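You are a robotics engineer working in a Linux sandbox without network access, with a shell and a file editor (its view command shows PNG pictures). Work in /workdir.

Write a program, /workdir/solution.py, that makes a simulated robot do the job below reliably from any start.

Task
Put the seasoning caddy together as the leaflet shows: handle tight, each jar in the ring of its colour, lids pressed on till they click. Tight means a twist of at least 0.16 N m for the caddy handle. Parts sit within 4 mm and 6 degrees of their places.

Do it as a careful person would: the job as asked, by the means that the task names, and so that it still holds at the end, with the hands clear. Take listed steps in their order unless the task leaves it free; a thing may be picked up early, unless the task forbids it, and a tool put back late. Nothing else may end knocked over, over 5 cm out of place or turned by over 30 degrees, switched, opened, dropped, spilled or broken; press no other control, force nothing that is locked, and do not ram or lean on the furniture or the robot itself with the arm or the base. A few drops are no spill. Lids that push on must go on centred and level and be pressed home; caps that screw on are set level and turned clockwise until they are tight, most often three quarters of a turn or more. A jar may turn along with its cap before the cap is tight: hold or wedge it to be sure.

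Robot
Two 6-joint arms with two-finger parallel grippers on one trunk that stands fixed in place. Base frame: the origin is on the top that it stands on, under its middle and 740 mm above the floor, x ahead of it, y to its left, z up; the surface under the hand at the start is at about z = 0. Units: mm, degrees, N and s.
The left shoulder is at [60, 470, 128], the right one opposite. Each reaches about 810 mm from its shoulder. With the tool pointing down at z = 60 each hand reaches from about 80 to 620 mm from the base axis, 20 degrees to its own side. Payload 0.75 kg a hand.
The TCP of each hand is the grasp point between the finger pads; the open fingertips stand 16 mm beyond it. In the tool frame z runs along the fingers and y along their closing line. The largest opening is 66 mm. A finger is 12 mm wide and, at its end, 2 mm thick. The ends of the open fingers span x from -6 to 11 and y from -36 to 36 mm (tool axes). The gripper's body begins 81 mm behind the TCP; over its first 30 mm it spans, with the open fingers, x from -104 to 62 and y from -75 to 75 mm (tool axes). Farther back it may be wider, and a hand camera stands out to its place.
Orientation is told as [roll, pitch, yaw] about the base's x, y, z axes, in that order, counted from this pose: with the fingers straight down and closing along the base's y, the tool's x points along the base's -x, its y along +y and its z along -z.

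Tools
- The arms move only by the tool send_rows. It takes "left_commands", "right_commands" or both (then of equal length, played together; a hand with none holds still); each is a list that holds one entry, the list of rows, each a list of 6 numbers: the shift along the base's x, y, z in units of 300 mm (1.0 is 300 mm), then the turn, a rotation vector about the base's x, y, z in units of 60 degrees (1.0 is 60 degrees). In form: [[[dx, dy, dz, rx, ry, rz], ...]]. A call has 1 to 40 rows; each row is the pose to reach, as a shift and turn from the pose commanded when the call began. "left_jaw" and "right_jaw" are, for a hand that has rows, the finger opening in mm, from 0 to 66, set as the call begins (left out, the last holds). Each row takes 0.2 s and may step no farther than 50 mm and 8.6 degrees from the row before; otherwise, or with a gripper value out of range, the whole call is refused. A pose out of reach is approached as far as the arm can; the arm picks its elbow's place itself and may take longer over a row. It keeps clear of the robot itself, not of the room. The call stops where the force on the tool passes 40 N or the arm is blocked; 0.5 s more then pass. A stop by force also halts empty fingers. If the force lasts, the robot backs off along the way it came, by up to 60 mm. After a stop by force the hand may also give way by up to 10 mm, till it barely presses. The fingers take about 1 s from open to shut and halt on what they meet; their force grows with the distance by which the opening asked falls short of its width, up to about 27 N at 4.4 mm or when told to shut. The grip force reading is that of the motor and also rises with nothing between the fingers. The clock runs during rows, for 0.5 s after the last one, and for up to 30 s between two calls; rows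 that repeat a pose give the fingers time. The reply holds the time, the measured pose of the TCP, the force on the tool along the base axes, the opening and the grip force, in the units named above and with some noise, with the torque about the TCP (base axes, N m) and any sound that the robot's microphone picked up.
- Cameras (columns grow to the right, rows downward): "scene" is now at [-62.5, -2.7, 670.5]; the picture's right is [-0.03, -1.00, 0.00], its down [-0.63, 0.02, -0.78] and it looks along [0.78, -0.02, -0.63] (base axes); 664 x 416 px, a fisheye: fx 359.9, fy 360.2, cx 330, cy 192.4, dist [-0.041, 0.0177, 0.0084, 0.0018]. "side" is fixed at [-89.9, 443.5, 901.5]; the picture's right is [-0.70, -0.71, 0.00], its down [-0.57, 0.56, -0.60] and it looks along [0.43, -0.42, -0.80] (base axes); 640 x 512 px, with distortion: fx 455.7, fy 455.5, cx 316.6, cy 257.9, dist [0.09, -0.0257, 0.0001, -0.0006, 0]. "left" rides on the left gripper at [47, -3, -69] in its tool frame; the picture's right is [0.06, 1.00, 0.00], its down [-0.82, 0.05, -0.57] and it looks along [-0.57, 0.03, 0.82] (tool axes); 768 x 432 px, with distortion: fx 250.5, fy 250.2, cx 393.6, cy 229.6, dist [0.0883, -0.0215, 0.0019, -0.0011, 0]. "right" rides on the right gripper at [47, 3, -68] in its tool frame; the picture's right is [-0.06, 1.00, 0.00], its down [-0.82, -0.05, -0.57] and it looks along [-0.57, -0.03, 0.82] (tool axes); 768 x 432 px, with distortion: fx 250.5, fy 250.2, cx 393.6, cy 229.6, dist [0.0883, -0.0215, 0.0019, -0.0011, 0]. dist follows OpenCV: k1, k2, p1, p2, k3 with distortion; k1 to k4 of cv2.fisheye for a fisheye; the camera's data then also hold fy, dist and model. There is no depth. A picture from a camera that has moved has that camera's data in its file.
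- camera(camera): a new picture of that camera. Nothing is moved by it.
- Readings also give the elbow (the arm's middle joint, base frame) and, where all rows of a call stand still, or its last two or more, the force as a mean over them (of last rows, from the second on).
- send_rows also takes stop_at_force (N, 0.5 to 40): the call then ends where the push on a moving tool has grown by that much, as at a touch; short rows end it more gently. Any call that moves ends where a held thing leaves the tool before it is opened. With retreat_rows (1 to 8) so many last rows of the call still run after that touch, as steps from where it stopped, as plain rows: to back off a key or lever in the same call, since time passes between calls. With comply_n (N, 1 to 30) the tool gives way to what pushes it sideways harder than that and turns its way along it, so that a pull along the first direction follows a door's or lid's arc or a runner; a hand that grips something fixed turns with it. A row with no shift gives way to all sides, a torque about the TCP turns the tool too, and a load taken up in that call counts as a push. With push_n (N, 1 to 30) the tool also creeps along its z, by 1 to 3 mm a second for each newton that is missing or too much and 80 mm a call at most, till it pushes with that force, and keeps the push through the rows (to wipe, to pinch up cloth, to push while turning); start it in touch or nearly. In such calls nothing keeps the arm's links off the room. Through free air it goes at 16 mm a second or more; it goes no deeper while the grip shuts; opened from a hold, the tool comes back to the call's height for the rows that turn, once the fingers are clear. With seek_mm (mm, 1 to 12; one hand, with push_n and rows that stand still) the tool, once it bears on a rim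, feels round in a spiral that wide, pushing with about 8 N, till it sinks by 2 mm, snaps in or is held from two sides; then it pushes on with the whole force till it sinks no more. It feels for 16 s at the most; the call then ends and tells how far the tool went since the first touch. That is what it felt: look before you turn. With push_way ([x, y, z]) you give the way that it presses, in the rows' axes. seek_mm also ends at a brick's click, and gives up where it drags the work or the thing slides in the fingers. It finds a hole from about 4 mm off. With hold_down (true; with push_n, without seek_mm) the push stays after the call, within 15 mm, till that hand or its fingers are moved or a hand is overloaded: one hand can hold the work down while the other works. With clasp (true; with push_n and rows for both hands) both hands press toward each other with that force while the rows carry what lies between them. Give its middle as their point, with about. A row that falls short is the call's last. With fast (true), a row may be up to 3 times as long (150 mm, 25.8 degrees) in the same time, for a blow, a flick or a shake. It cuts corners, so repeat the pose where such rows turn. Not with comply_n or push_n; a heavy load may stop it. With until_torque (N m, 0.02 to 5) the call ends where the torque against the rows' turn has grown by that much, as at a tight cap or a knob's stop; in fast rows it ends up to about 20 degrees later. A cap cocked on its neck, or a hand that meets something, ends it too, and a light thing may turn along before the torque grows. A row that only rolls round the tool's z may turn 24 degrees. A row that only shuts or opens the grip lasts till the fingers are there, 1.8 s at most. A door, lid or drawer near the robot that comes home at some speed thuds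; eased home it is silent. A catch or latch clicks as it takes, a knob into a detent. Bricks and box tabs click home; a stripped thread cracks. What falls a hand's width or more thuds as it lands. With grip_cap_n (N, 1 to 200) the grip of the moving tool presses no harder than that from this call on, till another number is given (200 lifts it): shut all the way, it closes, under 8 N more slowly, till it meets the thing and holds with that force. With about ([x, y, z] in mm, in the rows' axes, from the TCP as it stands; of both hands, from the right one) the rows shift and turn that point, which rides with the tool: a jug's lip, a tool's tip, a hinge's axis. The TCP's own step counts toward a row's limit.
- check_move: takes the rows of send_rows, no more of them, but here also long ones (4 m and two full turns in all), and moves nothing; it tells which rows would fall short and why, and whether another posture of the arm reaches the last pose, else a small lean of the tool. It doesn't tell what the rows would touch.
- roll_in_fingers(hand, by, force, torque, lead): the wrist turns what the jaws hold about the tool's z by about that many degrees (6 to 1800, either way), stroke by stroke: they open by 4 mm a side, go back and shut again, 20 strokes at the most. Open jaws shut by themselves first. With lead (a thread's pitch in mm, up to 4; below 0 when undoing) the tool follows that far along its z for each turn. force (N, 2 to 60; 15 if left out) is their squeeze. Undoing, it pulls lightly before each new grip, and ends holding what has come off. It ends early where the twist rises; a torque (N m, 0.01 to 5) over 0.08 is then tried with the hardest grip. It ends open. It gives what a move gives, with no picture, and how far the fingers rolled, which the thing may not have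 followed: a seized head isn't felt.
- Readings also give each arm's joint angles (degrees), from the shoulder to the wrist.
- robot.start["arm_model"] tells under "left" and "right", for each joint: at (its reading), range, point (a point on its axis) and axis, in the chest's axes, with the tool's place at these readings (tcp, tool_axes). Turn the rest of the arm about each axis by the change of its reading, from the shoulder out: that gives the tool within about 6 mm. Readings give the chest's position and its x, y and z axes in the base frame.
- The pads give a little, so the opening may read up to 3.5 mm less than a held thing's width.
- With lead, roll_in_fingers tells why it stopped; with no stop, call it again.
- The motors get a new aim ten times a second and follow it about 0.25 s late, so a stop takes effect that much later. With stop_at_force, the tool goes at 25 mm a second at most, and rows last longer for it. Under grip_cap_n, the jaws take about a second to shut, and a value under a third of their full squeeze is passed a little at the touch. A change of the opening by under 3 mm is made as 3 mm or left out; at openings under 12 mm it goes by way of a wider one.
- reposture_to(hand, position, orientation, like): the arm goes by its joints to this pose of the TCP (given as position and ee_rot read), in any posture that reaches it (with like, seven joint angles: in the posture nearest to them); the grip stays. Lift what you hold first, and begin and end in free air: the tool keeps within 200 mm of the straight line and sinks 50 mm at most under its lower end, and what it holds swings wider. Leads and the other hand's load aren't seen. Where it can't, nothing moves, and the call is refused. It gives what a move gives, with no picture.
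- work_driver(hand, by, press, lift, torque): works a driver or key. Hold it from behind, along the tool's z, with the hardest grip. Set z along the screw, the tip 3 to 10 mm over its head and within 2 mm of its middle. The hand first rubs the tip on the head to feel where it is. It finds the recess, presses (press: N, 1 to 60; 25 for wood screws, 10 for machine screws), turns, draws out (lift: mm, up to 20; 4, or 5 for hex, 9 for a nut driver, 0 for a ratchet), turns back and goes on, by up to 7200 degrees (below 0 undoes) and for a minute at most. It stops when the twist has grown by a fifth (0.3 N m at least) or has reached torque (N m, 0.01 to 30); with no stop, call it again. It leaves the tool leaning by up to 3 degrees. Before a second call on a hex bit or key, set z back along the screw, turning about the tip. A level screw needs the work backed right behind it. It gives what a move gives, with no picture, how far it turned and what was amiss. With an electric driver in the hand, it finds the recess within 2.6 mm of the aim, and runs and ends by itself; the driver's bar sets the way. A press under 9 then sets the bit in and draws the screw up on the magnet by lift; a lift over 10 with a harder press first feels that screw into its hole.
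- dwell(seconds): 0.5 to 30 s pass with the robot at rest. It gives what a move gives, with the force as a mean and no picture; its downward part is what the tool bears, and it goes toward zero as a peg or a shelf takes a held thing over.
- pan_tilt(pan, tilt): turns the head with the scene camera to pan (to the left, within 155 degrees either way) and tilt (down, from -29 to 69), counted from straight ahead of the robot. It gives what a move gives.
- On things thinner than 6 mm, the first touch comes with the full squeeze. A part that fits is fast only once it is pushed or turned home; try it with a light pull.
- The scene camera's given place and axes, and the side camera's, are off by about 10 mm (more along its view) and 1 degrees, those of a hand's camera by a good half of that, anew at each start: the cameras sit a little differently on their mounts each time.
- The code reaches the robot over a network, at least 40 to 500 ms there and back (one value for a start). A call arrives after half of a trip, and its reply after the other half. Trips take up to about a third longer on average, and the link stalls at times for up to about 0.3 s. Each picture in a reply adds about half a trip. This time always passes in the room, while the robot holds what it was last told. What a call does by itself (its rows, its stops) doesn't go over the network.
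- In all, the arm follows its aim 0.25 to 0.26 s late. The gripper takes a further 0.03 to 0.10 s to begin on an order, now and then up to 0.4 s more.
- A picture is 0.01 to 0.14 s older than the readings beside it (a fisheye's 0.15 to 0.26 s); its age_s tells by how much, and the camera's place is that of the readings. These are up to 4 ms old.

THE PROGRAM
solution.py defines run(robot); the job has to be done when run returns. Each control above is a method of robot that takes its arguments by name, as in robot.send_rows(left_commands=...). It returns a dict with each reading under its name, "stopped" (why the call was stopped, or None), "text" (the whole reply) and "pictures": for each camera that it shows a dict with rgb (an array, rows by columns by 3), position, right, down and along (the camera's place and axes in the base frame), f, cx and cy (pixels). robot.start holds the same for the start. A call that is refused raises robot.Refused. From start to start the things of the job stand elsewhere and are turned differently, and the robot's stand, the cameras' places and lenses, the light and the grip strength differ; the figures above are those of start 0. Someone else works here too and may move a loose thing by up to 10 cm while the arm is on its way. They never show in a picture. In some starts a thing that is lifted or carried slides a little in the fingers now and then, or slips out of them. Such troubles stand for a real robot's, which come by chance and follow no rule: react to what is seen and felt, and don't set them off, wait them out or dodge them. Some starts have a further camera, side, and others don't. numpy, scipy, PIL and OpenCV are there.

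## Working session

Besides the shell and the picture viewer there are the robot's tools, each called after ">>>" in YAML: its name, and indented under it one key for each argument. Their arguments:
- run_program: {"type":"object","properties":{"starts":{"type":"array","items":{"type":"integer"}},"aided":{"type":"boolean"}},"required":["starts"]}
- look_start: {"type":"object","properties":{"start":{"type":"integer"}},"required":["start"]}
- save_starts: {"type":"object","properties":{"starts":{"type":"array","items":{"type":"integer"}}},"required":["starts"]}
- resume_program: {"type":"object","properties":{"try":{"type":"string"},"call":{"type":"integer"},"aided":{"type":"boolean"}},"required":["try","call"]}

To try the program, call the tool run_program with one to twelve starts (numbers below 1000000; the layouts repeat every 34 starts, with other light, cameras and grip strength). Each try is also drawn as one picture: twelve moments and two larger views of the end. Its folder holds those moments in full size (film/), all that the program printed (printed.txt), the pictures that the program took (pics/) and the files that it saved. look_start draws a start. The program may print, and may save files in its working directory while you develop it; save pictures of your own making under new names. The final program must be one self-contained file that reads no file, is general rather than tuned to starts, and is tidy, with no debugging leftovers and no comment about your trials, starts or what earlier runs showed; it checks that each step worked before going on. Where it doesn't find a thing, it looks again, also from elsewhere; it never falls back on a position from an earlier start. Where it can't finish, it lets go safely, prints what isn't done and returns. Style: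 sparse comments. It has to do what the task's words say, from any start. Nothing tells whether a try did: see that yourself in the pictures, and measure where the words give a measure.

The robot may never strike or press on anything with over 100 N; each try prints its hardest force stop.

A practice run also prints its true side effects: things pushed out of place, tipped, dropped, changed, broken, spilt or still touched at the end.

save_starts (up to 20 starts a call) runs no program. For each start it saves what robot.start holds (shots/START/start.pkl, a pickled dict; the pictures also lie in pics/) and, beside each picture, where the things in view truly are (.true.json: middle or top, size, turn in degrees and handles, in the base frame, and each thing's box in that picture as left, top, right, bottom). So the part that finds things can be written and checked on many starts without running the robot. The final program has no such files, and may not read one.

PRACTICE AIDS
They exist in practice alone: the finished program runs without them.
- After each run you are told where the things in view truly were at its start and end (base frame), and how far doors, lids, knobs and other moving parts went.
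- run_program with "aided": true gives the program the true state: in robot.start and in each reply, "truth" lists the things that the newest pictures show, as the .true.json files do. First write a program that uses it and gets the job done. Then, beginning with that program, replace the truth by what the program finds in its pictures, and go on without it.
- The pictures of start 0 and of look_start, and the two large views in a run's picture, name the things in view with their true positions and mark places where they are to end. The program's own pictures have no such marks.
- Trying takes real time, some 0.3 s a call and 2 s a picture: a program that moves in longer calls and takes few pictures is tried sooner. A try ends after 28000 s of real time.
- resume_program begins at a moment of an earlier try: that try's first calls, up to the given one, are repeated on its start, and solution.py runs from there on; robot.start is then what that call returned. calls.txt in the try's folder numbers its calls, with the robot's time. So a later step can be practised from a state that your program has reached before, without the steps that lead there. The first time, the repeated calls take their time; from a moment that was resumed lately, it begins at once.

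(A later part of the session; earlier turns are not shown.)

```bash
cd /workdir && cat src/a_geom.py src/b_arm.py
```

```text
"""Assembles the seasoning caddy: spacers, plate, handle, jars, lids, spoons. Units: mm, degrees."""
import itertools

import cv2
import numpy as np
from scipy.spatial.transform import Rotation

UP = np.array([0.0, 0.0, 1.0])
DOWNWARD = np.diag([-1.0, 1.0, -1.0])
CORNERS = np.array([(1, 1), (-1, 1), (-1, -1), (1, -1)], float)


class Retry(Exception):
    """A step went wrong in a way that a fresh look may mend."""


class GiveUp(Exception):
    """The job can't be finished."""


# ---------------------------------------------------------------- geometry

def norm(v, axis=-1):
    return np.sqrt(np.sum(np.square(v), axis=axis))


def unit(v):
    v = np.asarray(v, float)
    return v / (norm(v)[..., None] + 1e-12)


def wrap(angle, period=360.0):
    return (angle + period / 2) % period - period / 2


def turn(vector):
    return Rotation.from_rotvec(vector, degrees=True).as_matrix()


def spin(axis, angle):
    """Rotation matrices about one coordinate axis."""
    angle = np.radians(angle)
    R = np.zeros(np.shape(angle) + (3, 3))
    i, j = (axis + 1) % 3, (axis + 2) % 3
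    R[..., axis, axis] = 1
    R[..., i, i] = R[..., j, j] = np.cos(angle)
    R[..., j, i] = np.sin(angle)
    R[..., i, j] = -np.sin(angle)
    return R


def swing(a, b):
    """The shortest rotation vector that takes direction a to b."""
    axis = np.cross(a, b)
    if norm(axis) < 1e-9 and np.dot(a, b) < 0:
        return 180 * unit(np.cross(a, [0.6, 0.8, 0.0]))
    return unit(axis) * np.degrees(np.arctan2(norm(axis), np.dot(a, b)))


def pose(R=None, p=(0, 0, 0)):
    R = np.eye(3) if R is None else R
    T = np.zeros(np.broadcast_shapes(R.shape[:-2], np.shape(p)[:-1]) + (4, 4))
    T[..., :3, :3], T[..., :3, 3], T[..., 3, 3] = R, p, 1
    return T


def flat(x, y, z=0.0, yaw=0.0):
    return pose(spin(2, yaw), (x, y, z))


def inverse(T):
    R = np.swapaxes(T[..., :3, :3], -1, -2)
    return pose(R, -(R @ T[..., :3, 3:])[..., 0])


def carry(T, points):
    return np.asarray(points, float) @ np.swapaxes(T[..., :3, :3], -1, -2) + (
        T[:3, 3] if T.ndim == 2 else T[..., None, :3, 3])


def shifted(T, shift):
    return pose(T[..., :3, :3], T[..., :3, 3] + shift)


def twist(T):
    return np.concatenate([T[..., :3, 3], Rotation.from_matrix(T[..., :3, :3]).as_rotvec(degrees=True)], -1)


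def apart(A, B):
    """The shift and the rotation vector that take pose B to A."""
    return np.concatenate([A[..., :3, 3] - B[..., :3, 3], twist(A @ inverse(B))[..., 3:]], -1)


def untwist(x):
    x = np.asarray(x, float)
    return pose(turn(x[..., 3:]), x[..., :3])


def yaw_of(T):
    return np.degrees(np.arctan2(T[..., 1, 0] - T[..., 0, 1], T[..., 0, 0] + T[..., 1, 1]))


def bearing(v):
    return np.degrees(np.arctan2(v[..., 1], v[..., 0]))


def lean_of(T):
    return np.degrees(np.arccos(np.clip(T[..., 2, 2], -1, 1)))


def tool_turn(yaw, pitch=0.0, roll=0.0):
    """Fingers down; a positive pitch lowers the camera's side of the hand."""
    return spin(2, yaw) @ spin(1, -np.asarray(pitch, float)) @ spin(0, roll) @ DOWNWARD


# ---------------------------------------------------------------- arms

ELBOW_SET, UPPER_RISE, FOREARM, WRIST_TO_TCP = 59.55, 300.0, 300.0, 199.8
JOINT_LOW = np.array([-170.0, -100, 24, -100, 14, -167])
JOINT_HIGH = np.array([170.0, 67, 174, 100, 122, 167])
JOINT_PLAY = np.array([0.31, 0.55, 0.48, 0.12, 0.12, 0.3])


def forward(q):
    """The tool's pose from the shoulder for joint angles q."""
    q = np.asarray(q, float)
    upper = spin(2, q[..., 0]) @ spin(1, q[..., 1])
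    fore = upper @ spin(1, q[..., 2])
    R = fore @ spin(2, q[..., 3]) @ spin(1, q[..., 4]) @ spin(2, q[..., 5])
    return pose(R, upper @ [ELBOW_SET, 0, UPPER_RISE] + fore[..., 2] * FOREARM + R[..., 2] * WRIST_TO_TCP)


def backward(T):
    """Joint angles for poses from the shoulder; the elbow's is negative beyond reach."""
    wrist = T[..., :3, 3] - T[..., :3, 2] * WRIST_TO_TCP
    out, high = norm(wrist[..., :2]), wrist[..., 2]
    upper, bent = np.hypot(ELBOW_SET, UPPER_RISE), np.arctan2(ELBOW_SET, UPPER_RISE)
    cosine = (out ** 2 + high ** 2 - upper ** 2 - FOREARM ** 2) / (2 * upper * FOREARM)
    fold = np.arccos(np.clip(cosine, -1, 1))
    lift = np.arctan2(out, high) - np.arctan2(FOREARM * np.sin(fold), upper + FOREARM * np.cos(fold)) - bent
    q0, q1, q2 = bearing(wrist), np.degrees(lift), np.degrees(fold + bent)
    W = np.swapaxes(spin(2, q0) @ spin(1, q1 + q2), -1, -2) @ T[..., :3, :3]
    q5 = np.degrees(np.arctan2(W[..., 2, 1], -W[..., 2, 0]))
    return np.stack([q0, q1, q2 - 500 * np.maximum(cosine - 1, 0), bearing(W[..., :3, 2]), lean_of(W), q5], -1)


def straight(A, B, step=20.0, angle=6.0):
    """Poses along a straight line, without the first."""
    shift, rotation = B[:3, 3] - A[:3, 3], twist(B @ inverse(A))[3:]
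    n = int(max(norm(shift) / step, norm(rotation) / angle)) + 1
    t = np.arange(1, n + 1)[:, None] / n
    return pose(turn(t * rotation) @ A[:3, :3], A[:3, 3] + t * shift)


class Arm:
    """One arm. Poses are true ones: the readings put right by the calibration."""

    SPREAD = np.array([0.8, 0.6, 0.6, 2.5, 2.5, 3.5, 5.0, 4.0, 6.0, 0.6, 0.6, 0.6,
                       1.5, 1.5, 0.5, 0.1, 0.1, 0.1])

    def __init__(self, robot, side):
        self.robot, self.side = robot, side
        start = robot.start
        self.shoulder = np.add(start["arm_model"][side]["point"][1], start["chest position"])
        self.errors = np.zeros(18)  # joint offsets, camera mount, shoulder mount
        self.gap = np.zeros(6)  # where each joint's aim lies within its friction band
        self.note(start)
        self.lens = inverse(self.read_pose(start)) @ camera_pose(start["pictures"][side])
        self.jaw = self.width
        self.load = None
        self.parked = False

    def read_pose(self, reply):
        R = Rotation.from_euler("xyz", reply[self.side + "_ee_rot"], degrees=True).as_matrix()
        return pose(R @ DOWNWARD, reply[self.side + "_position"])

    def note(self, reply):
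        self.q = backward(shifted(self.read_pose(reply), -self.shoulder))
        self.width = reply[self.side + "_width"]
        self.force = np.array(reply[self.side + "_contact_force"])
        self.clock = reply["clock"]

    def tool_at(self, q, errors=None):
        errors = self.errors if errors is None else errors
        return shifted(untwist(errors[12:]) @ forward(q + errors[:6]), self.shoulder)

    def mount(self, errors=None):
        errors = self.errors if errors is None else errors
        return pose(turn(errors[9:12]) @ self.lens[:3, :3], self.lens[:3, 3] + errors[6:9])

    @property
    def tool(self):
        return self.tool_at(self.q)

    def joints(self, T):
        q = backward(inverse(untwist(self.errors[12:])) @ shifted(T, -self.shoulder)) - self.errors[:6]
        q[..., 5] = wrap(q[..., 5])
        return q

    def slack(self, T):
        """How many degrees the tightest joint has to spare at these poses."""
        q = self.joints(T)
        return np.minimum(q - JOINT_LOW, JOINT_HIGH - q).min(-1)

    def load_balls(self):
        return None

    def within_reach(self, T, pull=0.0):
        """The pose, drawn toward the middle of the arm's range as far as needed, and then some."""
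        out = (T[:3, 3] - self.shoulder) * [1, 1, 0]
        options = shifted(T, np.arange(0, 200, 5)[:, None] * unit(out) * np.sign(350 - norm(out)))
        return options[min(np.argmax(self.slack(options) > -1) + int(pull / 5), 39)]

    def route(self, A, B, pace=1.0):
        """Poses round the shoulder from A to B that keep a level load level and don't overturn the wrist."""
        tip = swing(B[2, :3], A[2, :3])
        yaw = yaw_of(B[:3, :3] @ (A[:3, :3] @ turn(tip)).T)
        a, b = A[:3, 3] - self.shoulder, B[:3, 3] - self.shoulder
        sweep = wrap(bearing(b) - bearing(a))
        roll = self.joints(B)[5] - self.joints(A)[5]
        yaw += 360 * round((sweep - roll - yaw) / 360)
        length = np.hypot(norm(b - a), 0.3 * np.radians(sweep) * max(norm(a), norm(b)))
        n = int(max(length / 42, np.hypot(yaw, norm(tip)) / 7.6) / pace) + 1
        t = np.arange(1, n + 1) / n
        out = norm(a[:2]) + t * (norm(b[:2]) - norm(a[:2]))
        way = np.radians(bearing(a) + t * sweep)
        places = np.c_[out * np.cos(way), out * np.sin(way), a[2] + t * (b[2] - a[2])] + self.shoulder
        path = pose(spin(2, t * yaw) @ A[:3, :3] @ turn(t[:, None] * tip), places)
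        for _ in range(30):
            far = self.slack(path[:-1]) < -2
            if not far.any():
                break
            path[:-1][far, :2, 3] -= 5 * np.c_[np.cos(way), np.sin(way)][:-1][far]
        return path

    def rows_for(self, joints):
        """Rows through these joint angles, each joint aimed ahead by its friction band."""
        gap, last, aims = self.gap.copy(), self.q, [self.q + self.gap]
        for q in joints:
            moves = np.abs(q - last) > 0.03
            gap = np.where(moves, np.sign(q - last) * JOINT_PLAY, gap)
            last = np.where(moves, q, last)
            step = twist(forward(last + gap) @ inverse(forward(aims[-1])))
            shift = norm(forward(last + gap)[:3, 3] - forward(aims[-1])[:3, 3])
            parts = int(max(shift / 48, norm(step[3:]) / 8.3)) + 1
            aims += list(np.linspace(aims[-1], last + gap, parts + 1)[1:])
        return np.array(aims)

    def send(self, aims, jaw=None, **options):
        T = forward(aims)
        rows = np.c_[(T[1:, :3, 3] - T[0, :3, 3]) / 300, twist(T[1:] @ inverse(T[0]))[:, 3:] / 60]
        options[self.side + "_commands"] = [rows.round(6).tolist()]
        if jaw is not None:
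            self.jaw = options[self.side + "_jaw"] = float(np.clip(jaw, 0, 66))
        before = self.q
        reply = self.robot.send_rows(**options)
        self.note(reply)
        lag = aims[-1] - self.q
        moved = np.abs(self.q - before) > 0.4
        heading = np.sign(aims[-1] - aims[max(len(aims) - 3, 0)])
        self.gap = np.where(moved & (heading != 0), heading * JOINT_PLAY, np.clip(lag, -JOINT_PLAY, JOINT_PLAY))
        if reply["stopped"]:
            self.gap = np.zeros(6)
        return reply

    def follow(self, path, jaw=None, hold=0, **options):
        joints = self.joints(np.reshape(path, (-1, 4, 4)))
        if np.minimum(joints - JOINT_LOW, JOINT_HIGH - joints).min() < -6:
            raise Retry("a pose is out of reach")
        aims = self.rows_for(joints)
        aims = np.vstack([aims] + [aims[-1]] * hold)
        while len(aims) > 41:
            reply = self.send(aims[:41], jaw, **options)
            if reply["stopped"]:
                return reply
            aims, jaw = aims[40:], None
        return self.send(aims, jaw, **options)

    def line(self, T, step=20.0, **options):
        return self.follow(straight(self.tool, T, step), **options)

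    def stay(self, rows=1, **options):
        gap = self.gap
        reply = self.send(np.tile(self.q + gap, (rows + 1, 1)), **options)
        self.gap = gap
        return reply

    def settle(self, T, point=(0, 0, 0), within=0.5, height=1.5, tries=5):
        """Brings a point of the tool to where it is at pose T; the wrist makes up the last millimetres."""
        goal = carry(T, point)
        for _ in range(tries):
            miss = goal - carry(self.tool, point)
            askew = norm(twist(T @ inverse(self.tool))[3:])
            if abs(miss[2]) > height or norm(miss[:2]) > max(within, 3.0) or askew > 1.5:
                self.follow(T)
            elif norm(miss[:2]) > within:
                self.nudge(miss, point)
            else:
                break
        return goal - carry(self.tool, point)

    def nudge(self, miss, point):
        here = self.tool
        moved = self.tool_at(self.q + 0.1 * np.eye(6))
        J = np.r_[(carry(moved, [point])[:, 0] - carry(here, point)).T, twist(moved @ inverse(here))[:, 3:].T] / 0.1
        weight = np.array([1, 1, 0.3, 0.05, 0.05, 1.0])
        free = [3, 4, 5] if abs(here[2, 2]) > 0.9 else [0, 2, 3, 4, 5]
        step = np.zeros(6)
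        step[free] = np.linalg.lstsq(J[:, free] * weight[:, None], np.r_[miss, 0, 0, 0] * weight, rcond=None)[0]
        aims = self.rows_for([self.q + step])
        aims[1:] -= np.where(step == 0, self.gap, 0)
        return self.send(aims)
```

```bash
cd /workdir && cat src/c_view.py src/d_shapes.py
```

```text
# ---------------------------------------------------------------- pictures

FINGER_RIM = np.array([(-29, 200, -60), (-29, 7.9, -60), (-1.7, 0.3, 16.5), (8.7, 0, 16.5), (20.6, 30, -46), (22.5, 200, -46)])


def camera_pose(picture):
    R = Rotation.from_matrix(np.c_[picture["right"], picture["down"], picture["along"]]).as_matrix()
    return pose(R, picture["position"])


def sample(image, uv):
    """Interpolated values at pixel places of any shape."""
    spots = np.ascontiguousarray(uv, np.float32).reshape(-1, 2)
    count = len(spots)
    spots = np.concatenate([spots, np.zeros((1024 - count % 1024, 2), np.float32)]).reshape(-1, 1024, 2)
    values = cv2.remap(image, spots, None, cv2.INTER_LINEAR, borderMode=cv2.BORDER_REPLICATE)
    return values.reshape((-1,) + image.shape[2:])[:count].reshape(uv.shape[:-1] + image.shape[2:])


class View:
    """A picture and its camera. A hand camera's pose follows the arm's calibration."""

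    def __init__(self, picture, arm=None):
        self.picture, self.arm = picture, arm
        self.stand = camera_pose(picture)
        self.made = {}
        if arm:
            self.q = backward(shifted(self.stand @ inverse(arm.lens), -arm.shoulder))
            self.width = arm.width
        self.unmask()

    @property
    def pose(self):
        return self.arm.tool_at(self.q) @ self.arm.mount() if self.arm else self.stand

    def pixels(self, points):
        """Pixel places of points in the camera's frame."""
        p, k = self.picture, self.picture["dist"]
        depth = np.maximum(points[..., 2], 1e-3)
        x, y = points[..., 0] / depth, points[..., 1] / depth
        r2 = x * x + y * y + 1e-12
        if p["model"] == "fisheye":
            t = np.arctan(np.sqrt(r2))
            t2 = np.minimum(t * t, 1.5)
            gain = t * (1 + t2 * (k[0] + t2 * (k[1] + t2 * (k[2] + t2 * k[3])))) / np.sqrt(r2)
            u, v = x * gain, y * gain
        else:
            t2 = np.minimum(r2, 3.2)
            gain = 1 + t2 * (k[0] + t2 * (k[1] + t2 * k[4]))
            near = t2 / r2
            u = x * gain + near * (2 * k[2] * x * y + k[3] * (r2 + 2 * x * x))
            v = y * gain + near * (2 * k[3] * x * y + k[2] * (r2 + 2 * y * y))
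        return np.clip(np.stack([p["f"] * u + p["cx"], p["fy"] * v + p["cy"]], -1), -3000, 3000)

    def project(self, points):
        return self.pixels(carry(inverse(self.pose), points))

    def ground(self, uv, z):
        """Where the rays through these pixels meet a level plane."""
        uv = np.asarray(uv, float)
        rays = np.zeros(uv.shape[:-1] + (3,)) + UP
        for _ in range(12):
            gain = 1 + np.sum(rays[..., :2] ** 2, -1, keepdims=True) * (self.picture["model"] == "fisheye")
            rays[..., :2] += 0.85 * gain * (uv - self.pixels(rays)) / self.picture["f"]
        C = self.pose
        rays = rays @ C[:3, :3].T
        return C[:3, 3] + rays * (z - C[2, 3]) / np.minimum(rays[..., 2:], -1e-3)

    def sees(self, uv):
        rows, columns = self.free.shape
        return self.free[np.clip(uv[..., 1].astype(int), 0, rows - 1), np.clip(uv[..., 0].astype(int), 0, columns - 1)] > 0

    def hide(self, outline, margin=3):
        """Masks a polygon of pixel places."""
        outline = [np.round(outline).astype(np.int32)]
        cv2.fillPoly(self.free, outline, 0)
        cv2.polylines(self.free, outline, True, 0, 2 * margin)

    def unmask(self):
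        self.free = np.zeros(self.picture["rgb"].shape[:2], np.uint8)
        self.free[4:-4, 4:-4] = 1
        if self.arm:
            rim = np.vstack([np.linspace(a, b, 12) for a, b in zip(FINGER_RIM, FINGER_RIM[1:])]) + [0, self.width / 2, 0]
            for side in (1, -1):
                self.hide(self.pixels(carry(inverse(self.arm.mount()), rim * [1, side, 1])))

    def image(self, plain=False):
        if plain not in self.made:
            rgb = self.picture["rgb"]
            for _ in range(2 * plain):
                rgb = cv2.medianBlur(rgb, 9 if self.arm else 3)
            self.made[plain] = cv2.GaussianBlur(rgb.astype(np.float32), (0, 0), 0.7)
        return self.made[plain]

    def slope(self, plain, blur):
        if (plain, blur) not in self.made:
            soft = cv2.GaussianBlur(40 * np.log(self.image(plain) + 25), (0, 0), blur)
            gx, gy = (cv2.Sobel(soft, -1, *way) * (blur + 0.7) / 8 for way in ((1, 0), (0, 1)))
            self.made[plain, blur] = cv2.merge([cv2.transform(g, np.ones((1, 3))) for g in (gx * gx, gx * gy, gy * gy)])
        return self.made[plain, blur]


def traced(view, T, points, tangents):
    """Pixel places and normals of edge points at pose T in the camera's frame."""
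    uv = view.pixels(carry(T, points))
    along = unit(view.pixels(carry(T, points + 0.2 * tangents)) - uv)
    return uv, along[..., ::-1] * [1, -1]


def find_edges(image, uv, normals, reach):
    """For each point, the offset along its normal and the strength of the likeliest edge."""
    steps = np.arange(-reach - 1, reach + 1.01, 0.5)
    spots = uv[:, None] + steps[:, None] * normals[:, None]
    aside = 1.2 * normals[:, None, ::-1] * [1, -1]
    profile = sample(image, np.stack([spots - aside, spots, spots + aside])).mean(0)
    rise = 40 * norm(profile[:, 2:] - profile[:, :-2]) / (profile.mean((1, 2))[:, None] + 25)
    steps = steps[1:-1]
    peak = (rise[:, 1:-1] >= rise[:, :-2]) & (rise[:, 1:-1] > rise[:, 2:])
    merit = peak * np.sqrt(rise[:, 1:-1]) * np.exp(-(steps[1:-1] / reach) ** 2)
    i, j = np.arange(len(uv)), merit.argmax(1) + 1
    a, b, c = rise[i, j - 1], rise[i, j], rise[i, j + 1]
    return steps[j] + 0.5 * np.clip(0.5 * (a - c) / (a - 2 * b + c - 1e-9), -1, 1), b * (merit.max(1) > 0)


class Fit:
    """The pose of a shape, fitted to the edges in some views. Spread is the prior on its twist."""

    def __init__(self, shape, M, views, spread, reaches=(5, 3, 2, 1.5)):
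        start, cameras = M, [view.pose for view in views]
        stiffness = 1 / np.square(spread)
        for reach in reaches:
            rows = [self.measure(shape, M, view, C, reach) for view, C in zip(views, cameras)]
            J, offsets, strength = (np.concatenate(part) for part in zip(*rows))
            strayed = np.r_[M[:3, 3] - start[:3, 3], twist(M @ inverse(start))[3:]]
            step = np.zeros(6)
            for scale in (0.6, 0.4, 0.3, 0.25):
                miss = offsets - J @ step
                weight = np.clip(strength / 2.5 - 0.2, 0, 1) / (1 + (miss / (scale * reach)) ** 2) ** 2
                self.information = J.T @ (J * weight[:, None]) / 0.5 ** 2
                step = np.linalg.solve(self.information + np.diag(stiffness),
                                       J.T @ (weight * offsets) / 0.5 ** 2 - stiffness * strayed)
            M = pose(turn(step[3:]) @ M[:3, :3], M[:3, 3] + step[:3])
        self.pose, self.count = M, len(miss)
        self.share = np.sum((np.abs(miss) < 0.6) * np.clip(strength - 0.5, 0, 1)) / (len(miss) + 3)
        self.doubt = np.sqrt(np.diag(np.linalg.inv(self.information + np.diag(stiffness))))

    @staticmethod
    def measure(shape, M, view, C, reach):
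        T = inverse(C) @ M
        points, tangents = shape.edges(inverse(T)[:3, 3])
        uv, normals = traced(view, T, points, tangents)
        seen = view.sees(uv) & view.sees(uv + reach * normals) & view.sees(uv - reach * normals)
        points, uv, normals = points[seen], uv[seen], normals[seen]
        pull = np.einsum("anb,nb->na", view.pixels(carry(T, points) + 0.1 * C[:3, None, :3]) - uv, normals) / 0.1
        J = np.c_[pull, np.radians(np.cross(points @ M[:3, :3].T, pull))]
        return (J,) + find_edges(view.image(shape.speckled), uv, normals, reach)


def outline_score(shape, M, shifts, view, blur=1.2):
    """How well edges run along the shape's outline at each shift of its pose, and the share in sight."""
    C = view.pose
    T = inverse(C) @ M
    points, tangents = shape.edges(inverse(T)[:3, 3], coarse=True)
    normals = traced(view, T, points, tangents)[1]
    uv = view.pixels((carry(T, points) + (shifts @ C[:3, :3])[:, None]).astype(np.float32))
    xx, xy, yy = np.moveaxis(sample(view.slope(shape.speckled, blur), uv), -1, 0)
    nx, ny = normals.T.astype(np.float32)
    across = xx * nx * nx + 2 * xy * nx * ny + yy * ny * ny
    seen = view.sees(uv)
    return np.sum(seen * (2 * across - xx - yy) / (xx + yy + 3), 1) / len(points), seen.mean(1)


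def grid(half, step):
    line = np.arange(-(half // step), half // step + 1) * step
    return np.array([(x, y, 0.0) for x in line for y in line])


def search(shape, poses, views, half, step, blur=1.2):
    """The best match among these poses, each shifted over a level grid."""
    shifts, best = grid(half, step), (-9.0, poses[0])
    for M in poses:
        score, seen = np.sum([outline_score(shape, M, shifts, view, blur) for view in views], 0)
        score = score / (seen + 0.25)
        if score.max() > best[0]:
            best = (score.max(), shifted(M, shifts[score.argmax()]))
    return best


# ---------------------------------------------------------------- shapes

def circle(r, z, x=0.0, y=0.0, gap=2.5):
    count = max(int(2 * np.pi * r / gap), 12)
    a = np.arange(count) * 2 * np.pi / count
    return np.c_[x + r * np.cos(a), y + r * np.sin(a), z + 0 * a, -np.sin(a), np.cos(a), 0 * a]


def stroke(a, b, gap=2.5):
    a, b = np.array(a, float), np.array(b, float)
    count = max(int(norm(b - a) / gap), 1)
    return np.c_[a + (np.arange(count)[:, None] + 0.5) / count * (b - a), np.tile(unit(b - a), (count, 1))]


class Shape:
    speckled = False

    def edges(self, eye, coarse=False):
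        """Points and tangents of the edges that show from this eye."""
        lines = self.lines(eye)
        if coarse:
            lines = lines[::len(lines) // 110 + 1]
        ways = unit(eye - lines[:, :3])
        probes = lines[:, None, :3] + ways[:, None] * np.array([1.0, 2, 4, 7, 11, 16, 22, 30, 40, 52, 66])[:, None]
        lines = lines[~self.covers(probes).any(1)]
        return lines[:, :3], lines[:, 3:]


class Lathe(Shape):
    """A turned shape: its profile as (radius, height), and the circles that show as edges."""

    def __init__(self, profile, rims, at=(0, 0), gap=2.5):
        self.r, self.z = np.array(profile, float).T
        self.at, self.gap = np.r_[at, 0.0], gap
        self.rims = np.vstack([circle(r, z, *at, gap) for r, z in rims])

    def lines(self, eye):
        eye, lines = eye - self.at, [self.rims]
        for r0, r1, z0, z1 in zip(self.r, self.r[1:], self.z, self.z[1:]):
            cosine = (r0 + (eye[2] - z0) * (r1 - r0) / max(z1 - z0, 1e-3)) / (norm(eye[:2]) + 1e-6)
            if z1 - z0 > 0.5 and abs(cosine) < 1:
                for a in np.arctan2(eye[1], eye[0]) + np.arccos(cosine) * np.array([1, -1]):
                    way = np.array([np.cos(a), np.sin(a), 0])
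                    lines.append(stroke(self.at + r0 * way + z0 * UP, self.at + r1 * way + z1 * UP, self.gap))
        return np.vstack(lines)

    def covers(self, points):
        points = points - self.at
        return norm(points[..., :2]) < np.interp(points[..., 2], self.z, self.r, 0, 0) - 0.15


class Board(Shape):
    """A board with marks on its top and turned parts that stand on it."""

    def __init__(self, half, low, high, marks=(), posts=()):
        self.half, self.low, self.high, self.posts = half * np.ones(2), low, high, posts
        sides = [stroke([*a, z], [*b, z], 6) for z in (low, high)
                 for a, b in zip(self.half * CORNERS, self.half * np.roll(CORNERS, 1, 0))]
        self.fixed = np.vstack(sides + list(marks))

    def lines(self, eye):
        return np.vstack([self.fixed] + [post.lines(eye) for post in self.posts])

    def covers(self, points):
        height = points[..., 2]
        inside = (np.abs(points[..., :2]) < self.half).all(-1) & (height > self.low) & (height < self.high)
        for post in self.posts:
            inside |= post.covers(points)
        return inside


class Spoon(Shape):
    """A stick with half an ellipsoid on top, its hollow toward x. The stick shows from a height on."""

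    def __init__(self, shown, r=4.5, top=80, middle=(3.6, 0, 96), half=(7, 10.4, 14.1)):
        self.stick = Lathe([(r, shown), (r, top)], [(r, shown)])
        self.middle, self.half = np.array(middle, float), np.array(half, float)

    def lines(self, eye):
        eye_ = (eye - self.middle) / self.half
        way, far = unit(eye_), norm(eye_)
        ring = circle(1, 0, gap=0.2).reshape(-1, 2, 3)
        limb = np.sqrt(1 - far ** -2) * ring @ turn(swing(UP, way)).T + [way / far, 0 * way]
        bowl = np.concatenate([np.roll(ring, 1, -1), limb[limb[:, 0, 0] < -0.2]]) * self.half
        return np.vstack([self.stick.lines(eye), np.c_[bowl[:, 0] + self.middle, unit(bowl[:, 1])]])

    def covers(self, points):
        inner = (points - self.middle) / self.half
        return self.stick.covers(points) | (norm(inner) < 0.97) & (inner[..., 0] < 0)


def block(half_x, half_y, low, high, x=0.0, y=0.0, corner=0.0):
    return x, y, (low + high) / 2, half_x, half_y, (high - low) / 2, corner


def drum(r, low, high, x=0.0, y=0.0):
    return block(r, r, low, high, x, y, r)


class Kind:
    """What a thing looks like and the room it takes."""

    def __init__(self, name, shape, solids):
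        self.name, self.shape, self.solids = name, shape, np.array(solids, float)


SIDES = np.array([(1, 0), (0, 1), (-1, 0), (0, -1)], float)
PINS, RINGS, SPOON_HOLES = 80 * CORNERS, 42 * CORNERS, 74 * SIDES
BOARD_TOP, PLATE_TOP, MAT_TOP = 16.0, 50.0, 10.0

BASE = Kind("base", Board(94.3, 0, 15.5, posts=[Lathe([(2.9, 16), (2.9, 45), (2, 48)], [(2.9, 16), (2, 48)], c) for c in PINS]
                          + [Lathe([(7.9, 16), (7.9, 42), (3, 42), (3, 58), (2, 61)], [(7.9, 16), (7.9, 42), (3, 42), (2, 61)])]),
            [block(95, 95, 0, 16), drum(8, 0, 42), drum(3, 0, 62)] + [drum(3, 0, 48, *c) for c in PINS])
PLATE = Kind("plate", Board(93, -8, 0, [circle(r, 0.25, *c, 5) for c in RINGS for r in (27.1, 34)] + [circle(3.9, 0)]
                            + [circle(4.05, 0, *c) for c in PINS] + [circle(5.6, 0, *c) for c in SPOON_HOLES]),
             [block(93, 93, -8, 0)] + [drum(8, -26, 0, *c) for c in SPOON_HOLES])
SPACER = Kind("spacer", Lathe([(7.9, 0), (7.9, 26)], [(7.9, 0), (7.9, 26), (4.3, 0), (4.3, 26)], gap=1.5), [drum(8, 0, 26)])
HANDLE = Kind("handle", Lathe([(8.9, 0), (8.9, 14), (5.9, 22.5), (5.9, 60.3), (13.7, 68.8), (13.7, 90), (10, 93.3)],
                              [(8.9, 0), (8.9, 14), (13.7, 68.8), (10, 93.3)]),
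              [drum(9, 0, 18), drum(6, 0, 70), drum(14, 64, 94)])
JAR = Kind("jar", Lathe([(25.7, 1.5), (25.7, 50)], [(25.7, 1.5), (25.7, 50), (25.9, 66)]), [drum(26.5, 0, 66)])
JAR.shape.speckled = True
LID = Kind("lid", Lathe([(22, 0), (22, 6), (26, 6), (26, 11), (8.8, 11), (8.8, 23.5), (7, 26)], [(26, 6), (26, 11), (8.8, 11), (8.8, 23.5)]),
           [drum(26.5, 0, 12), drum(9, 0, 26)])
SPOON = Kind("spoon", Spoon(27), [drum(4.5, 0, 85), block(4.5, 10.5, 82, 110, corner=4)])
RACK = Kind("rack", Board((14, 125), 10, 37, [circle(5.6, 37, 0, y) for y in (-105, -35, 35, 105)]),
            [block(14, 125, 0, 37), block(125, 158, 0, MAT_TOP, -95)])
LEAFLET = Kind("leaflet", Board((148.5, 210.7), -0.5, 0), [block(151, 213, -120, 0)])
LEAFLET_LEAN = flat(0, 0, 6) @ pose(spin(1, -60)) @ flat(148.5, 0)
WALLS = Kind("walls", None, [block(100, 2000, 0, 2000, 305), block(2000, 100, 0, 2000, y=-710)])
TRUNK = Kind("trunk", None, [drum(55, 0, 45), drum(45, 0, 300, -10), drum(90, 250, 800, -60)])
ARM_FOOT = Kind("arm's foot", None, [drum(112, 0, 22), drum(80, 0, 170)])
```

```bash
cd /workdir && cat src/e_rig.py src/f_room.py src/g_cell.py dev/x2.py dev/vis.py dev/rec.py build.py
```

```text
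# ---------------------------------------------------------------- calibration

class Thing:
    def __init__(self, kind, pose, name=None):
        self.kind, self.pose, self.name = kind, pose, name or kind.name
        self.done = False


class Rig:
    """Calibrates the arms on sightings of level things that stand still."""

    FLOOR = np.diag([0.15, 0.15, 0.15, 0.05, 0.05, 0.05]) ** 2

    def __init__(self, arms):
        self.arms, self.marks, self.heights, self.sightings = arms, [], [], {}

    def mark(self, M, height):
        self.marks.append(np.r_[M[:3, 3], yaw_of(M)])
        self.heights.append(height)
        return len(self.marks) - 1

    def place_of(self, mark):
        return flat(*self.marks[mark])

    def add(self, view, mark, fit):
        noise = np.linalg.inv(fit.information + 1e-3 * np.eye(6)) + self.FLOOR
        self.sightings[id(view), mark] = (self.arms.index(view.arm), view.q, mark, inverse(view.pose) @ fit.pose,
                                          np.linalg.cholesky(np.linalg.inv(noise)).T)

    def solve(self, rounds=2):
        side, q, mark, seen, whiten = (np.array(column) for column in zip(*self.sightings.values()))
        n = len(Arm.SPREAD)

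        def misfit(x):
            marks, found = x[2 * n:].reshape(-1, 4), np.zeros_like(seen)
            for i, arm in enumerate(self.arms):
                errors = x[i * n:i * n + n]
                found[side == i] = arm.tool_at(q[side == i], errors) @ arm.mount(errors) @ seen[side == i]
            gap = apart(found, pose(spin(2, marks[mark, 3]), marks[mark, :3]))
            return np.r_[(whiten @ gap[..., None]).ravel(), x[:2 * n] / np.tile(Arm.SPREAD, 2), (marks[:, 2] - self.heights) / 0.3]

        x = np.concatenate([arm.errors for arm in self.arms] + self.marks)
        for _ in range(rounds):
            miss = misfit(x)
            J = np.stack([misfit(x + 0.01 * e) - miss for e in np.eye(len(x))], 1) / 0.01
            weight = np.ones(len(miss))
            for _ in range(10):
                step = -np.linalg.solve(J.T @ (J * weight[:, None]) + 1e-4 * np.eye(len(x)), J.T @ (weight * miss))
                self.strain = np.sum((miss + J @ step)[:6 * len(q)].reshape(-1, 6) ** 2, 1)
                weight[:6 * len(q)] = np.repeat(1 / (1 + self.strain / 15), 6)
            x = x + step
        self.arms[0].errors, self.arms[1].errors, self.marks = x[:n], x[n:2 * n], list(x[2 * n:].reshape(-1, 4))


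# ---------------------------------------------------------------- room to move

FINGER_BALLS = np.array([(x, y, z, r) for z, y, r, xs in (
    (15.2, 1.3, 1.3, (-0.5, 3.5, 7.5)), (9, 2.7, 2.2, (-2, 3, 8)), (2, 4.5, 3.3, (-3.5, 2.5, 8.5)), (-8, 7.5, 5, (-5.5, 1.5, 8.5)),
    (-20, 11, 8, (-8, 0, 9)), (-35, 15, 12, (-11, 9)), (-52, 19, 16, (-13, 9)), (-70, 23, 20, (-13, 13))) for x in xs])
BODY_BALLS = np.array([(x, y, -98, 21) for x in (-14, 14) for y in (-60, -36, -12, 12, 36, 60)]
                      + [(-84, 0, -115, 38), (-45, 0, -130, 24), (52, 0, -78, 17), (0, 0, -135, 38), (0, 0, -170, 38), (0, 0, -200, 40)])


def hand_balls(width):
    finger = FINGER_BALLS + [0, width / 2, 0, 0]
    return np.vstack([finger, finger * [1, -1, 1, 1], BODY_BALLS])


def gaps(things, centres, most=40.0):
    """The distance of each point from the nearest thing or the table, up to a limit."""
    least = np.minimum(centres[..., 2], most)
    for thing in things:
        solids = thing.kind.solids
        local = carry(inverse(thing.pose), centres)
        low, high = (solids[:, :3] - solids[:, 3:6]).min(0), (solids[:, :3] + solids[:, 3:6]).max(0)
        near = ((local > low - most) & (local < high + most)).all(-1)
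        if near.any():
            corner = solids[:, 6]
            d = np.abs(local[near][:, None] - solids[:, :3]) - solids[:, 3:6]
            d = np.stack([box_distance(d[..., :2] + corner[:, None]) - corner, d[..., 2]], -1)
            least[near] = np.minimum(least[near], box_distance(d).min(-1))
    return least


def box_distance(d):
    return norm(np.maximum(d, 0)) + np.minimum(d.max(-1), 0)


def clearance(arm, T, width, things, load=None):
    """How far the hand, forearm and load stay from the things at each pose, up to 25 mm."""
    balls = hand_balls(width) if load is None else np.vstack([hand_balls(width), load])
    q = arm.joints(T)
    fore = (spin(2, q[:, 0]) @ spin(1, q[:, 1] + np.maximum(q[:, 2], 12)))[:, None, :, 2]
    forearm = carry(T, [(0, 0, -WRIST_TO_TCP)]) - fore * np.array([45, 90, 135, 180])[:, None]
    centres = np.concatenate([carry(T, balls[:, :3]), forearm], 1)
    return np.minimum((gaps(things, centres, 65.0) - np.r_[balls[:, 3], [40] * 4]).min(1), 25)


# ---------------------------------------------------------------- moving about and looking

class Cell:
    """The arms and the things around them."""

    def __init__(self, robot):
        self.robot = robot
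        self.arms = [Arm(robot, "left"), Arm(robot, "right")]
        self.rig = Rig(self.arms)
        self.things = [Thing(TRUNK, np.eye(4))] + [Thing(ARM_FOOT, flat(*arm.shoulder[:2])) for arm in self.arms]
        self.ceiling = 175.0  # the hands keep above this until the table has been surveyed

    def room(self, arm, T, width=None, without=(), load=None):
        things = [thing for thing in self.things if thing not in without]
        return clearance(arm, T, arm.width if width is None else width, things, load)

    def travel(self, arm, goal, jaw=None, **options):
        """Takes the hand over whatever is in the way to a pose."""
        other = self.arms[arm is self.arms[0]]
        if not other.parked:
            self.park(other)
        arm.parked = False
        here, width = arm.tool, max(arm.width, jaw or 0)
        load = arm.load_balls()
        ends = self.room(arm, np.array([here, goal]), width, load=load)
        best = (-np.inf, None)
        for height in sorted({max(here[2, 3], goal[2, 3]) + rise for rise in (0, 25, 50, 80, 120, 160)}):
            for pull in (0, 70):
                up, over = (arm.within_reach(shifted(T, (max(height, self.ceiling) - T[2, 3]) * UP), pull) for T in (here, goal))
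                legs = [straight(here, up, 25), arm.route(up, over), straight(over, goal, 25)]
                path = np.concatenate([[here]] + legs)
                if arm.slack(path[1:-1]).min() < -3:
                    continue
                path = np.concatenate([straight(A, B, 12) for A, B in zip(path, path[1:])])
                wanted = [np.minimum(end, 10) - 2.5 + 0.2 * norm(path[:, :2, 3] - T[:2, 3]) + 0.2 * norm(apart(path, T)[:, 3:])
                          for end, T in zip(ends, (here, goal))]
                margin = (self.room(arm, path, width, load=load) - np.minimum(np.minimum(*wanted), 18)).min()
                if margin > best[0]:
                    best = (margin, legs)
                if margin >= 0:
                    break
            if best[0] >= 0:
                break
        if best[0] < -8:
            raise Retry("no free way for the hand")
        reply = arm.follow(np.concatenate([part for leg in best[1] for part in (leg, leg[-1:][:len(leg) > 1])]), jaw, **options)
        if reply["stopped"]:
            raise Retry("the hand was stopped on its way: " + reply["stopped"])

    def park(self, arm):
        other = self.arms[arm is self.arms[0]]
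        other.parked, was = True, other.parked
        rest = arm.shoulder * [0, 0.85, 0] + [290, 0, 250]
        options = pose(tool_turn(np.arange(-180, 180, 20)), rest)
        fit = (arm.slack(options) > 0) & (self.room(arm, options, 66) > 20)
        self.travel(arm, options[np.argmin(np.abs(arm.joints(options)[:, 5] - np.clip(arm.q[5], -60, 60)) + 1000 * ~fit)])
        arm.parked, other.parked = True, was

    def shoot(self, arm):
        return View(self.robot.camera(camera=arm.side)["pictures"][arm.side], arm)

    def vantages(self, arm, target, distance, pitches=(-30, -10, 10, 30), rolls=(0,), yaws=range(-180, 180, 15)):
        """Free poses from which the camera has the target above the fingers."""
        R = tool_turn(*np.array(list(itertools.product(yaws, pitches, rolls)), float).T)
        T = pose(R, target - R @ carry(arm.mount(), distance * unit([0, -0.5, 1])))
        T = T[(arm.slack(T) > 3) & (T[:, 2, 3] > self.ceiling)]
        return T[self.room(arm, T, 66) > 15] if len(T) else T


def spread_out(arm,T,n):
    q=arm.joints(T)[:,3:]*[1,1,.25]; pick=[np.argmax(norm(q-q.mean(0)))]
    while len(pick)<min(n,len(T)): pick.append(np.argmax(norm(q[:,None]-q[pick]).min(1)))
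    pick.sort(key=lambda i:q[i,2]*(1 if arm.q[5]<0 else -1)); return T[pick]
def run(robot):
    import time
    robot=Rec(robot); out=open('out.txt','w'); C=Cell(robot); L,R=C.arms
    say=lambda *a:print(*a,file=out,flush=True)
    T={}
    for t in robot.start['truth']: T.setdefault(t['name'],[]).append(t)
    b=T['caddy base'][0]; p=T['jar holder plate'][0]; y0=round((np.mean([t['centre'][1] for t in T['seasoning spoon']])+285+30)/50)*50-30
    C.things+=[Thing(LEAFLET,flat(495,y0-20)@LEAFLET_LEAN),Thing(WALLS,flat(505,y0-20))]
    C.park(R); C.park(L)
    robot.pan_tilt(pan=0,tilt=58); robot.dwell(seconds=.5); robot.camera(camera='scene')
    marks={'plate':(PLATE,C.rig.mark(flat(*p['centre'][:2],36,p['yaw']),36)),'base':(BASE,C.rig.mark(flat(*b['centre'][:2],0,b['yaw']),0))}
    C.ceiling=150
    for arm,name,n in ((L,'plate',6),(L,'base',2),(R,'base',5),(R,'plate',2)):
        kind,k=marks[name]
        V=np.concatenate([C.vantages(arm,C.rig.place_of(k)[:3,3],d,(-30,-10,10,25),(-18,0,18)) for d in (240,290)])
        say(arm.side,name,len(V),arm.clock)
        if not len(V): V=np.concatenate([C.vantages(arm,C.rig.place_of(k)[:3,3],d,(20,35),(-35,-18,0,18,35)) for d in (300,380)])
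        if not len(V): continue
        for G in spread_out(arm,V,n):
            try: C.travel(arm,G)
            except Retry as e: say(e); continue
            v=C.shoot(arm); t=time.time()
            s,M=search(kind.shape,[C.rig.place_of(k)@flat(0,0,dz,a) for a in range(-8,9,4) for dz in(-10,0,10)],[v],30,2.5,2)
            f=Fit(kind.shape,M,[v],[20,20,20,5,5,5],(9,7,5,3,2,1.5))
            if f.share>.45: C.rig.add(v,k,f); C.rig.solve()
            say('  ',round(s,2),round(f.share,2),f.count,C.rig.strain.round(0) if C.rig.sightings else '',round(time.time()-t,2))
    say(L.errors.round(2),R.errors.round(2),C.rig.marks,R.clock)
    for arm,ys in ((R,(-20,-250,-470)),(L,(20,250,470))):
        for i,y in enumerate(ys):
            for x in (160,330,500)[::(-1)**i]:
                tg=np.array([x,y0+y,0]); V=np.concatenate([C.vantages(arm,tg,d,(-40,-25,-10,5,20,35),(-20,0,20)) for d in (270,)])
                if not len(V): say('none',tg); continue
                eye=(V@arm.mount())[:,:3,3]; cost=norm(eye[:,:2]-tg[:2])/3+abs(wrap(yaw_of(V@pose(DOWNWARD)),180))*.5+abs(arm.joints(V)[:,5]-arm.q[5])*.15
                try: C.travel(arm,V[cost.argmin()])
                except Retry as e: say(e); continue
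                C.shoot(arm); say(tg,cost.min().round(),(arm.tool[:3,3]-V[cost.argmin(),:3,3]).round(),arm.clock)
    C.park(L); robot.camera(camera='scene')
    rng=np.random.default_rng(0); import pickle
    if b['centre'][:2]==[329,-18]:
        res=[]
        while len(res)<400:
            r=rng.uniform(100,240); a=np.radians(rng.uniform(-120,20)); u=np.array([np.cos(a),np.sin(a),0])
            G=pose(tool_turn(rng.uniform(-180,180),rng.uniform(-35,35),rng.uniform(-15,15)),L.shoulder*[1,1,0]+r*u+[0,0,rng.uniform(20,130)])
            U=shifted(G,u*120+[0,0,80])
            if min(L.slack(G),L.slack(U))<0: continue
            P=forward(L.q); Q=forward(L.joints(np.array([U,G])))
            rows=np.c_[(Q[:,:3,3]-P[:3,3])/300,twist(Q@inverse(P))[:,3:]/60]
            try: t=robot.check_move(left_commands=[rows.tolist()])['text']
            except robot.Refused as e: t='REFUSED '+str(e)
            res.append((G,L.joints(G),t))
        pickle.dump(res,open('check.pkl','wb'))
    if b['centre'][:2] in([313,-115],[259,-134]):
        arm=R if b['centre'][0]==313 else L; sg=np.sign(arm.shoulder[1]); res=[]
        for loc in ((300,250),(350,30),(200,100),(420,350)):
            for rep in range(5):
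                G=pose(tool_turn(rng.uniform(-60,60)),np.array([loc[0],loc[1]*sg,170])+rng.normal(size=3)*10); C.travel(arm,shifted(G,[0,0,15]))
                qg=arm.joints(G); D=arm.joints(shifted(G,[0,0,6]))-qg; D[[0,3,5]]=[.15,.3,.6]; D=np.where(abs(D)<.15,np.sign(D)*.15,D); w=np.sign(D)*JOINT_PLAY
                aim=arm.q+arm.gap; bias=np.zeros(6); E=[]
                for it in range(3):
                    o=qg+D+w+bias; i=qg-w+bias
                    arm.send(np.array([aim,o,o,(o+i)/2,i,i,i])); aim=i; E.append(qg-arm.q); bias=bias+qg-arm.q
                    say(loc,it,(carry(arm.tool,[0,0,15])-carry(G,[0,0,15])).round(2),E[-1].round(2))
                q0=arm.q; H=arm.tool; dq=arm.joints(shifted(H,[0,0,-10]))-q0
                arm.send(aim+np.array([0,.25,.5,.75,1,1])[:,None]*dq); aim=aim+dq
                say('   down',(carry(arm.tool,[0,0,15])-carry(H,[0,0,15])).round(2),(arm.q-q0-dq).round(2))
                for wig in (0,1.5):
                    S=[]
                    for k in range(5):
                        q0=arm.q; d=np.array([0,0,0,-.08,-.08*np.sign(D[4]),0]); x=np.array([0,0,0,0,0,wig])
                        arm.send(np.array([aim,aim+d+x,aim+d,aim+d])); aim=aim+d; S.append((arm.q-q0)[3:5]*[-1,-np.sign(D[4])])
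                    say('   steps',wig,np.array(S).T.round(2).tolist())
                arm.gap=-w
import sys; sys.path.insert(0,'/workdir/dev')
from lib import *
import lib
from rec import load
np.set_printoptions(precision=2,suppress=True,linewidth=170)
class Fake:
    def __init__(s,start): s.start=start
def views(run):
    L=load(run); rb=Fake(L[0][3]); A={h:Arm(rb,h) for h in('left','right')}; out=[]
    for n,name,k,r in L:
        if 'left_width' in r:
            for a in A.values(): a.width=r[a.side+'_width']
        if name=='camera':
            c=k['camera']; out.append((n,View(r['pictures'][c],A.get(c))))
    T={}
    for t in L[0][3].get('truth',[]): T.setdefault(t['name'],[]).append(t)
    return A,out,T
def draw(view,items,size=None,zoom=3,gamma=.8):
    """items: (shape,M); crop about the first"""
    im=(255*(view.picture['rgb'][...,::-1]/255.)**gamma).astype(np.uint8); U=[]
    for shape,M in items:
        T=inverse(view.pose)@M; P,_=shape.edges(inverse(T)[:3,3]); U.append(view.pixels(carry(T,P)))
    if size:
        c=(U[0].min(0)+U[0].max(0))/2; o=c-size/2
    else: o=np.zeros(2)
    W=(int(size*zoom),)*2 if size else (int(im.shape[1]*zoom),int(im.shape[0]*zoom))
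    im=cv2.warpAffine(im,np.array([[zoom,0,-o[0]*zoom],[0,zoom,-o[1]*zoom]]),W,flags=cv2.INTER_CUBIC)
    for u in U:
        for p,s in zip(u,view.sees(u)): cv2.circle(im,tuple(((p-o)*zoom*16).astype(int).tolist()),16,(255,255,0) if s else (0,0,255),-1,cv2.LINE_AA,4)
    return im
def sheet(ims,cols,path='/workdir/view/a.png'):
    ims=list(ims); h=max(i.shape[0] for i in ims); w=max(i.shape[1] for i in ims)
    ims=[cv2.copyMakeBorder(i,0,h-i.shape[0],0,w-i.shape[1],0) for i in ims]
    while len(ims)%cols: ims.append(0*ims[0])
    cv2.imwrite(path,np.vstack([np.hstack(ims[i:i+cols]) for i in range(0,len(ims),cols)]))
def label(im,s):
    cv2.putText(im,str(s),(3,12),0,.42,(0,0,0),3); cv2.putText(im,str(s),(3,12),0,.42,(0,255,255),1); return im
def ortho(V,z=0,res=1.5,x=(0,760),y=(-800,760),ticks=True):
    xs=np.arange(x[1],x[0],-res); ys=np.arange(y[1],y[0],-res); X,Y=np.meshgrid(xs,ys,indexing='ij'); P=np.stack([X,Y,0*X+z],-1)
    out=np.zeros(P.shape,np.uint8); best=np.zeros(X.shape)
    for v in V:
        Pc=carry(inverse(v.pose),P); uv=v.pixels(Pc); e=v.pose[:3,3]-P; d=norm(e)
        w=v.sees(uv)*(Pc[...,2]>20)*(e[...,2]/d)**4/d
        im=sample(v.picture['rgb'],uv); m=w>best; out[m]=im[m]; best=np.maximum(best,w)
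    out=out[...,::-1].copy()
    if ticks:
        for a in range(0,x[1],100):
            for b in range(-800,y[1],100):
                c=(int((y[1]-b)/res),int((x[1]-a)/res)); cv2.drawMarker(out,c,(0,255,255),0,5)
                if a==100: cv2.putText(out,str(b),c,0,.35,(0,255,255))
                if b==700: cv2.putText(out,str(a),c,0,.35,(0,255,255))
    return out
import pickle, numpy as np, os, cv2
class Rec:
    def __init__(s,robot):
        s.r=robot; s.Refused=robot.Refused; s.start=robot.start; s.n=0
        s.f=open('log.pkl','wb'); s.put('start',{},robot.start)
    def put(s,name,k,r):
        d=dict(r); d['pictures']={}
        for c,p in r.get('pictures',{}).items():
            q={a:b for a,b in p.items() if a!='rgb'}
            q['jpg']=cv2.imencode('.jpg',p['rgb'][...,::-1],[cv2.IMWRITE_JPEG_QUALITY,98,cv2.IMWRITE_JPEG_SAMPLING_FACTOR,cv2.IMWRITE_JPEG_SAMPLING_FACTOR_444])[1]
            d['pictures'][c]=q
        pickle.dump((s.n,name,k,d),s.f); s.f.flush()
    def __getattr__(s,name):
        def call(**k):
            s.n+=1
            r=getattr(s.r,name)(**k); s.put(name,k,r); return r
        return call
def load(path,pics=True):
    out=[]
    with open(path if path.endswith('.pkl') else path+'/log.pkl','rb') as f:
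        while True:
            try: e=pickle.load(f)
            except EOFError: break
            if pics:
                for p in e[3]['pictures'].values(): p['rgb']=cv2.imdecode(p.pop('jpg'),1)[...,::-1].copy()
            out.append(e)
    return out
import glob,sys
src=''.join(open(f).read() for f in sorted(glob.glob('/workdir/src/[a-z]_*.py')))
open('/workdir/dev/lib.py','w').write(src)
if len(sys.argv)>1:
    if sys.argv[1]!='final': src+='\n\nimport sys; sys.path.insert(0,"/workdir/dev")\nfrom rec import Rec\n'+open(sys.argv[1]).read()
    open('/workdir/solution.py','w').write(src.rstrip()+'\n')
```

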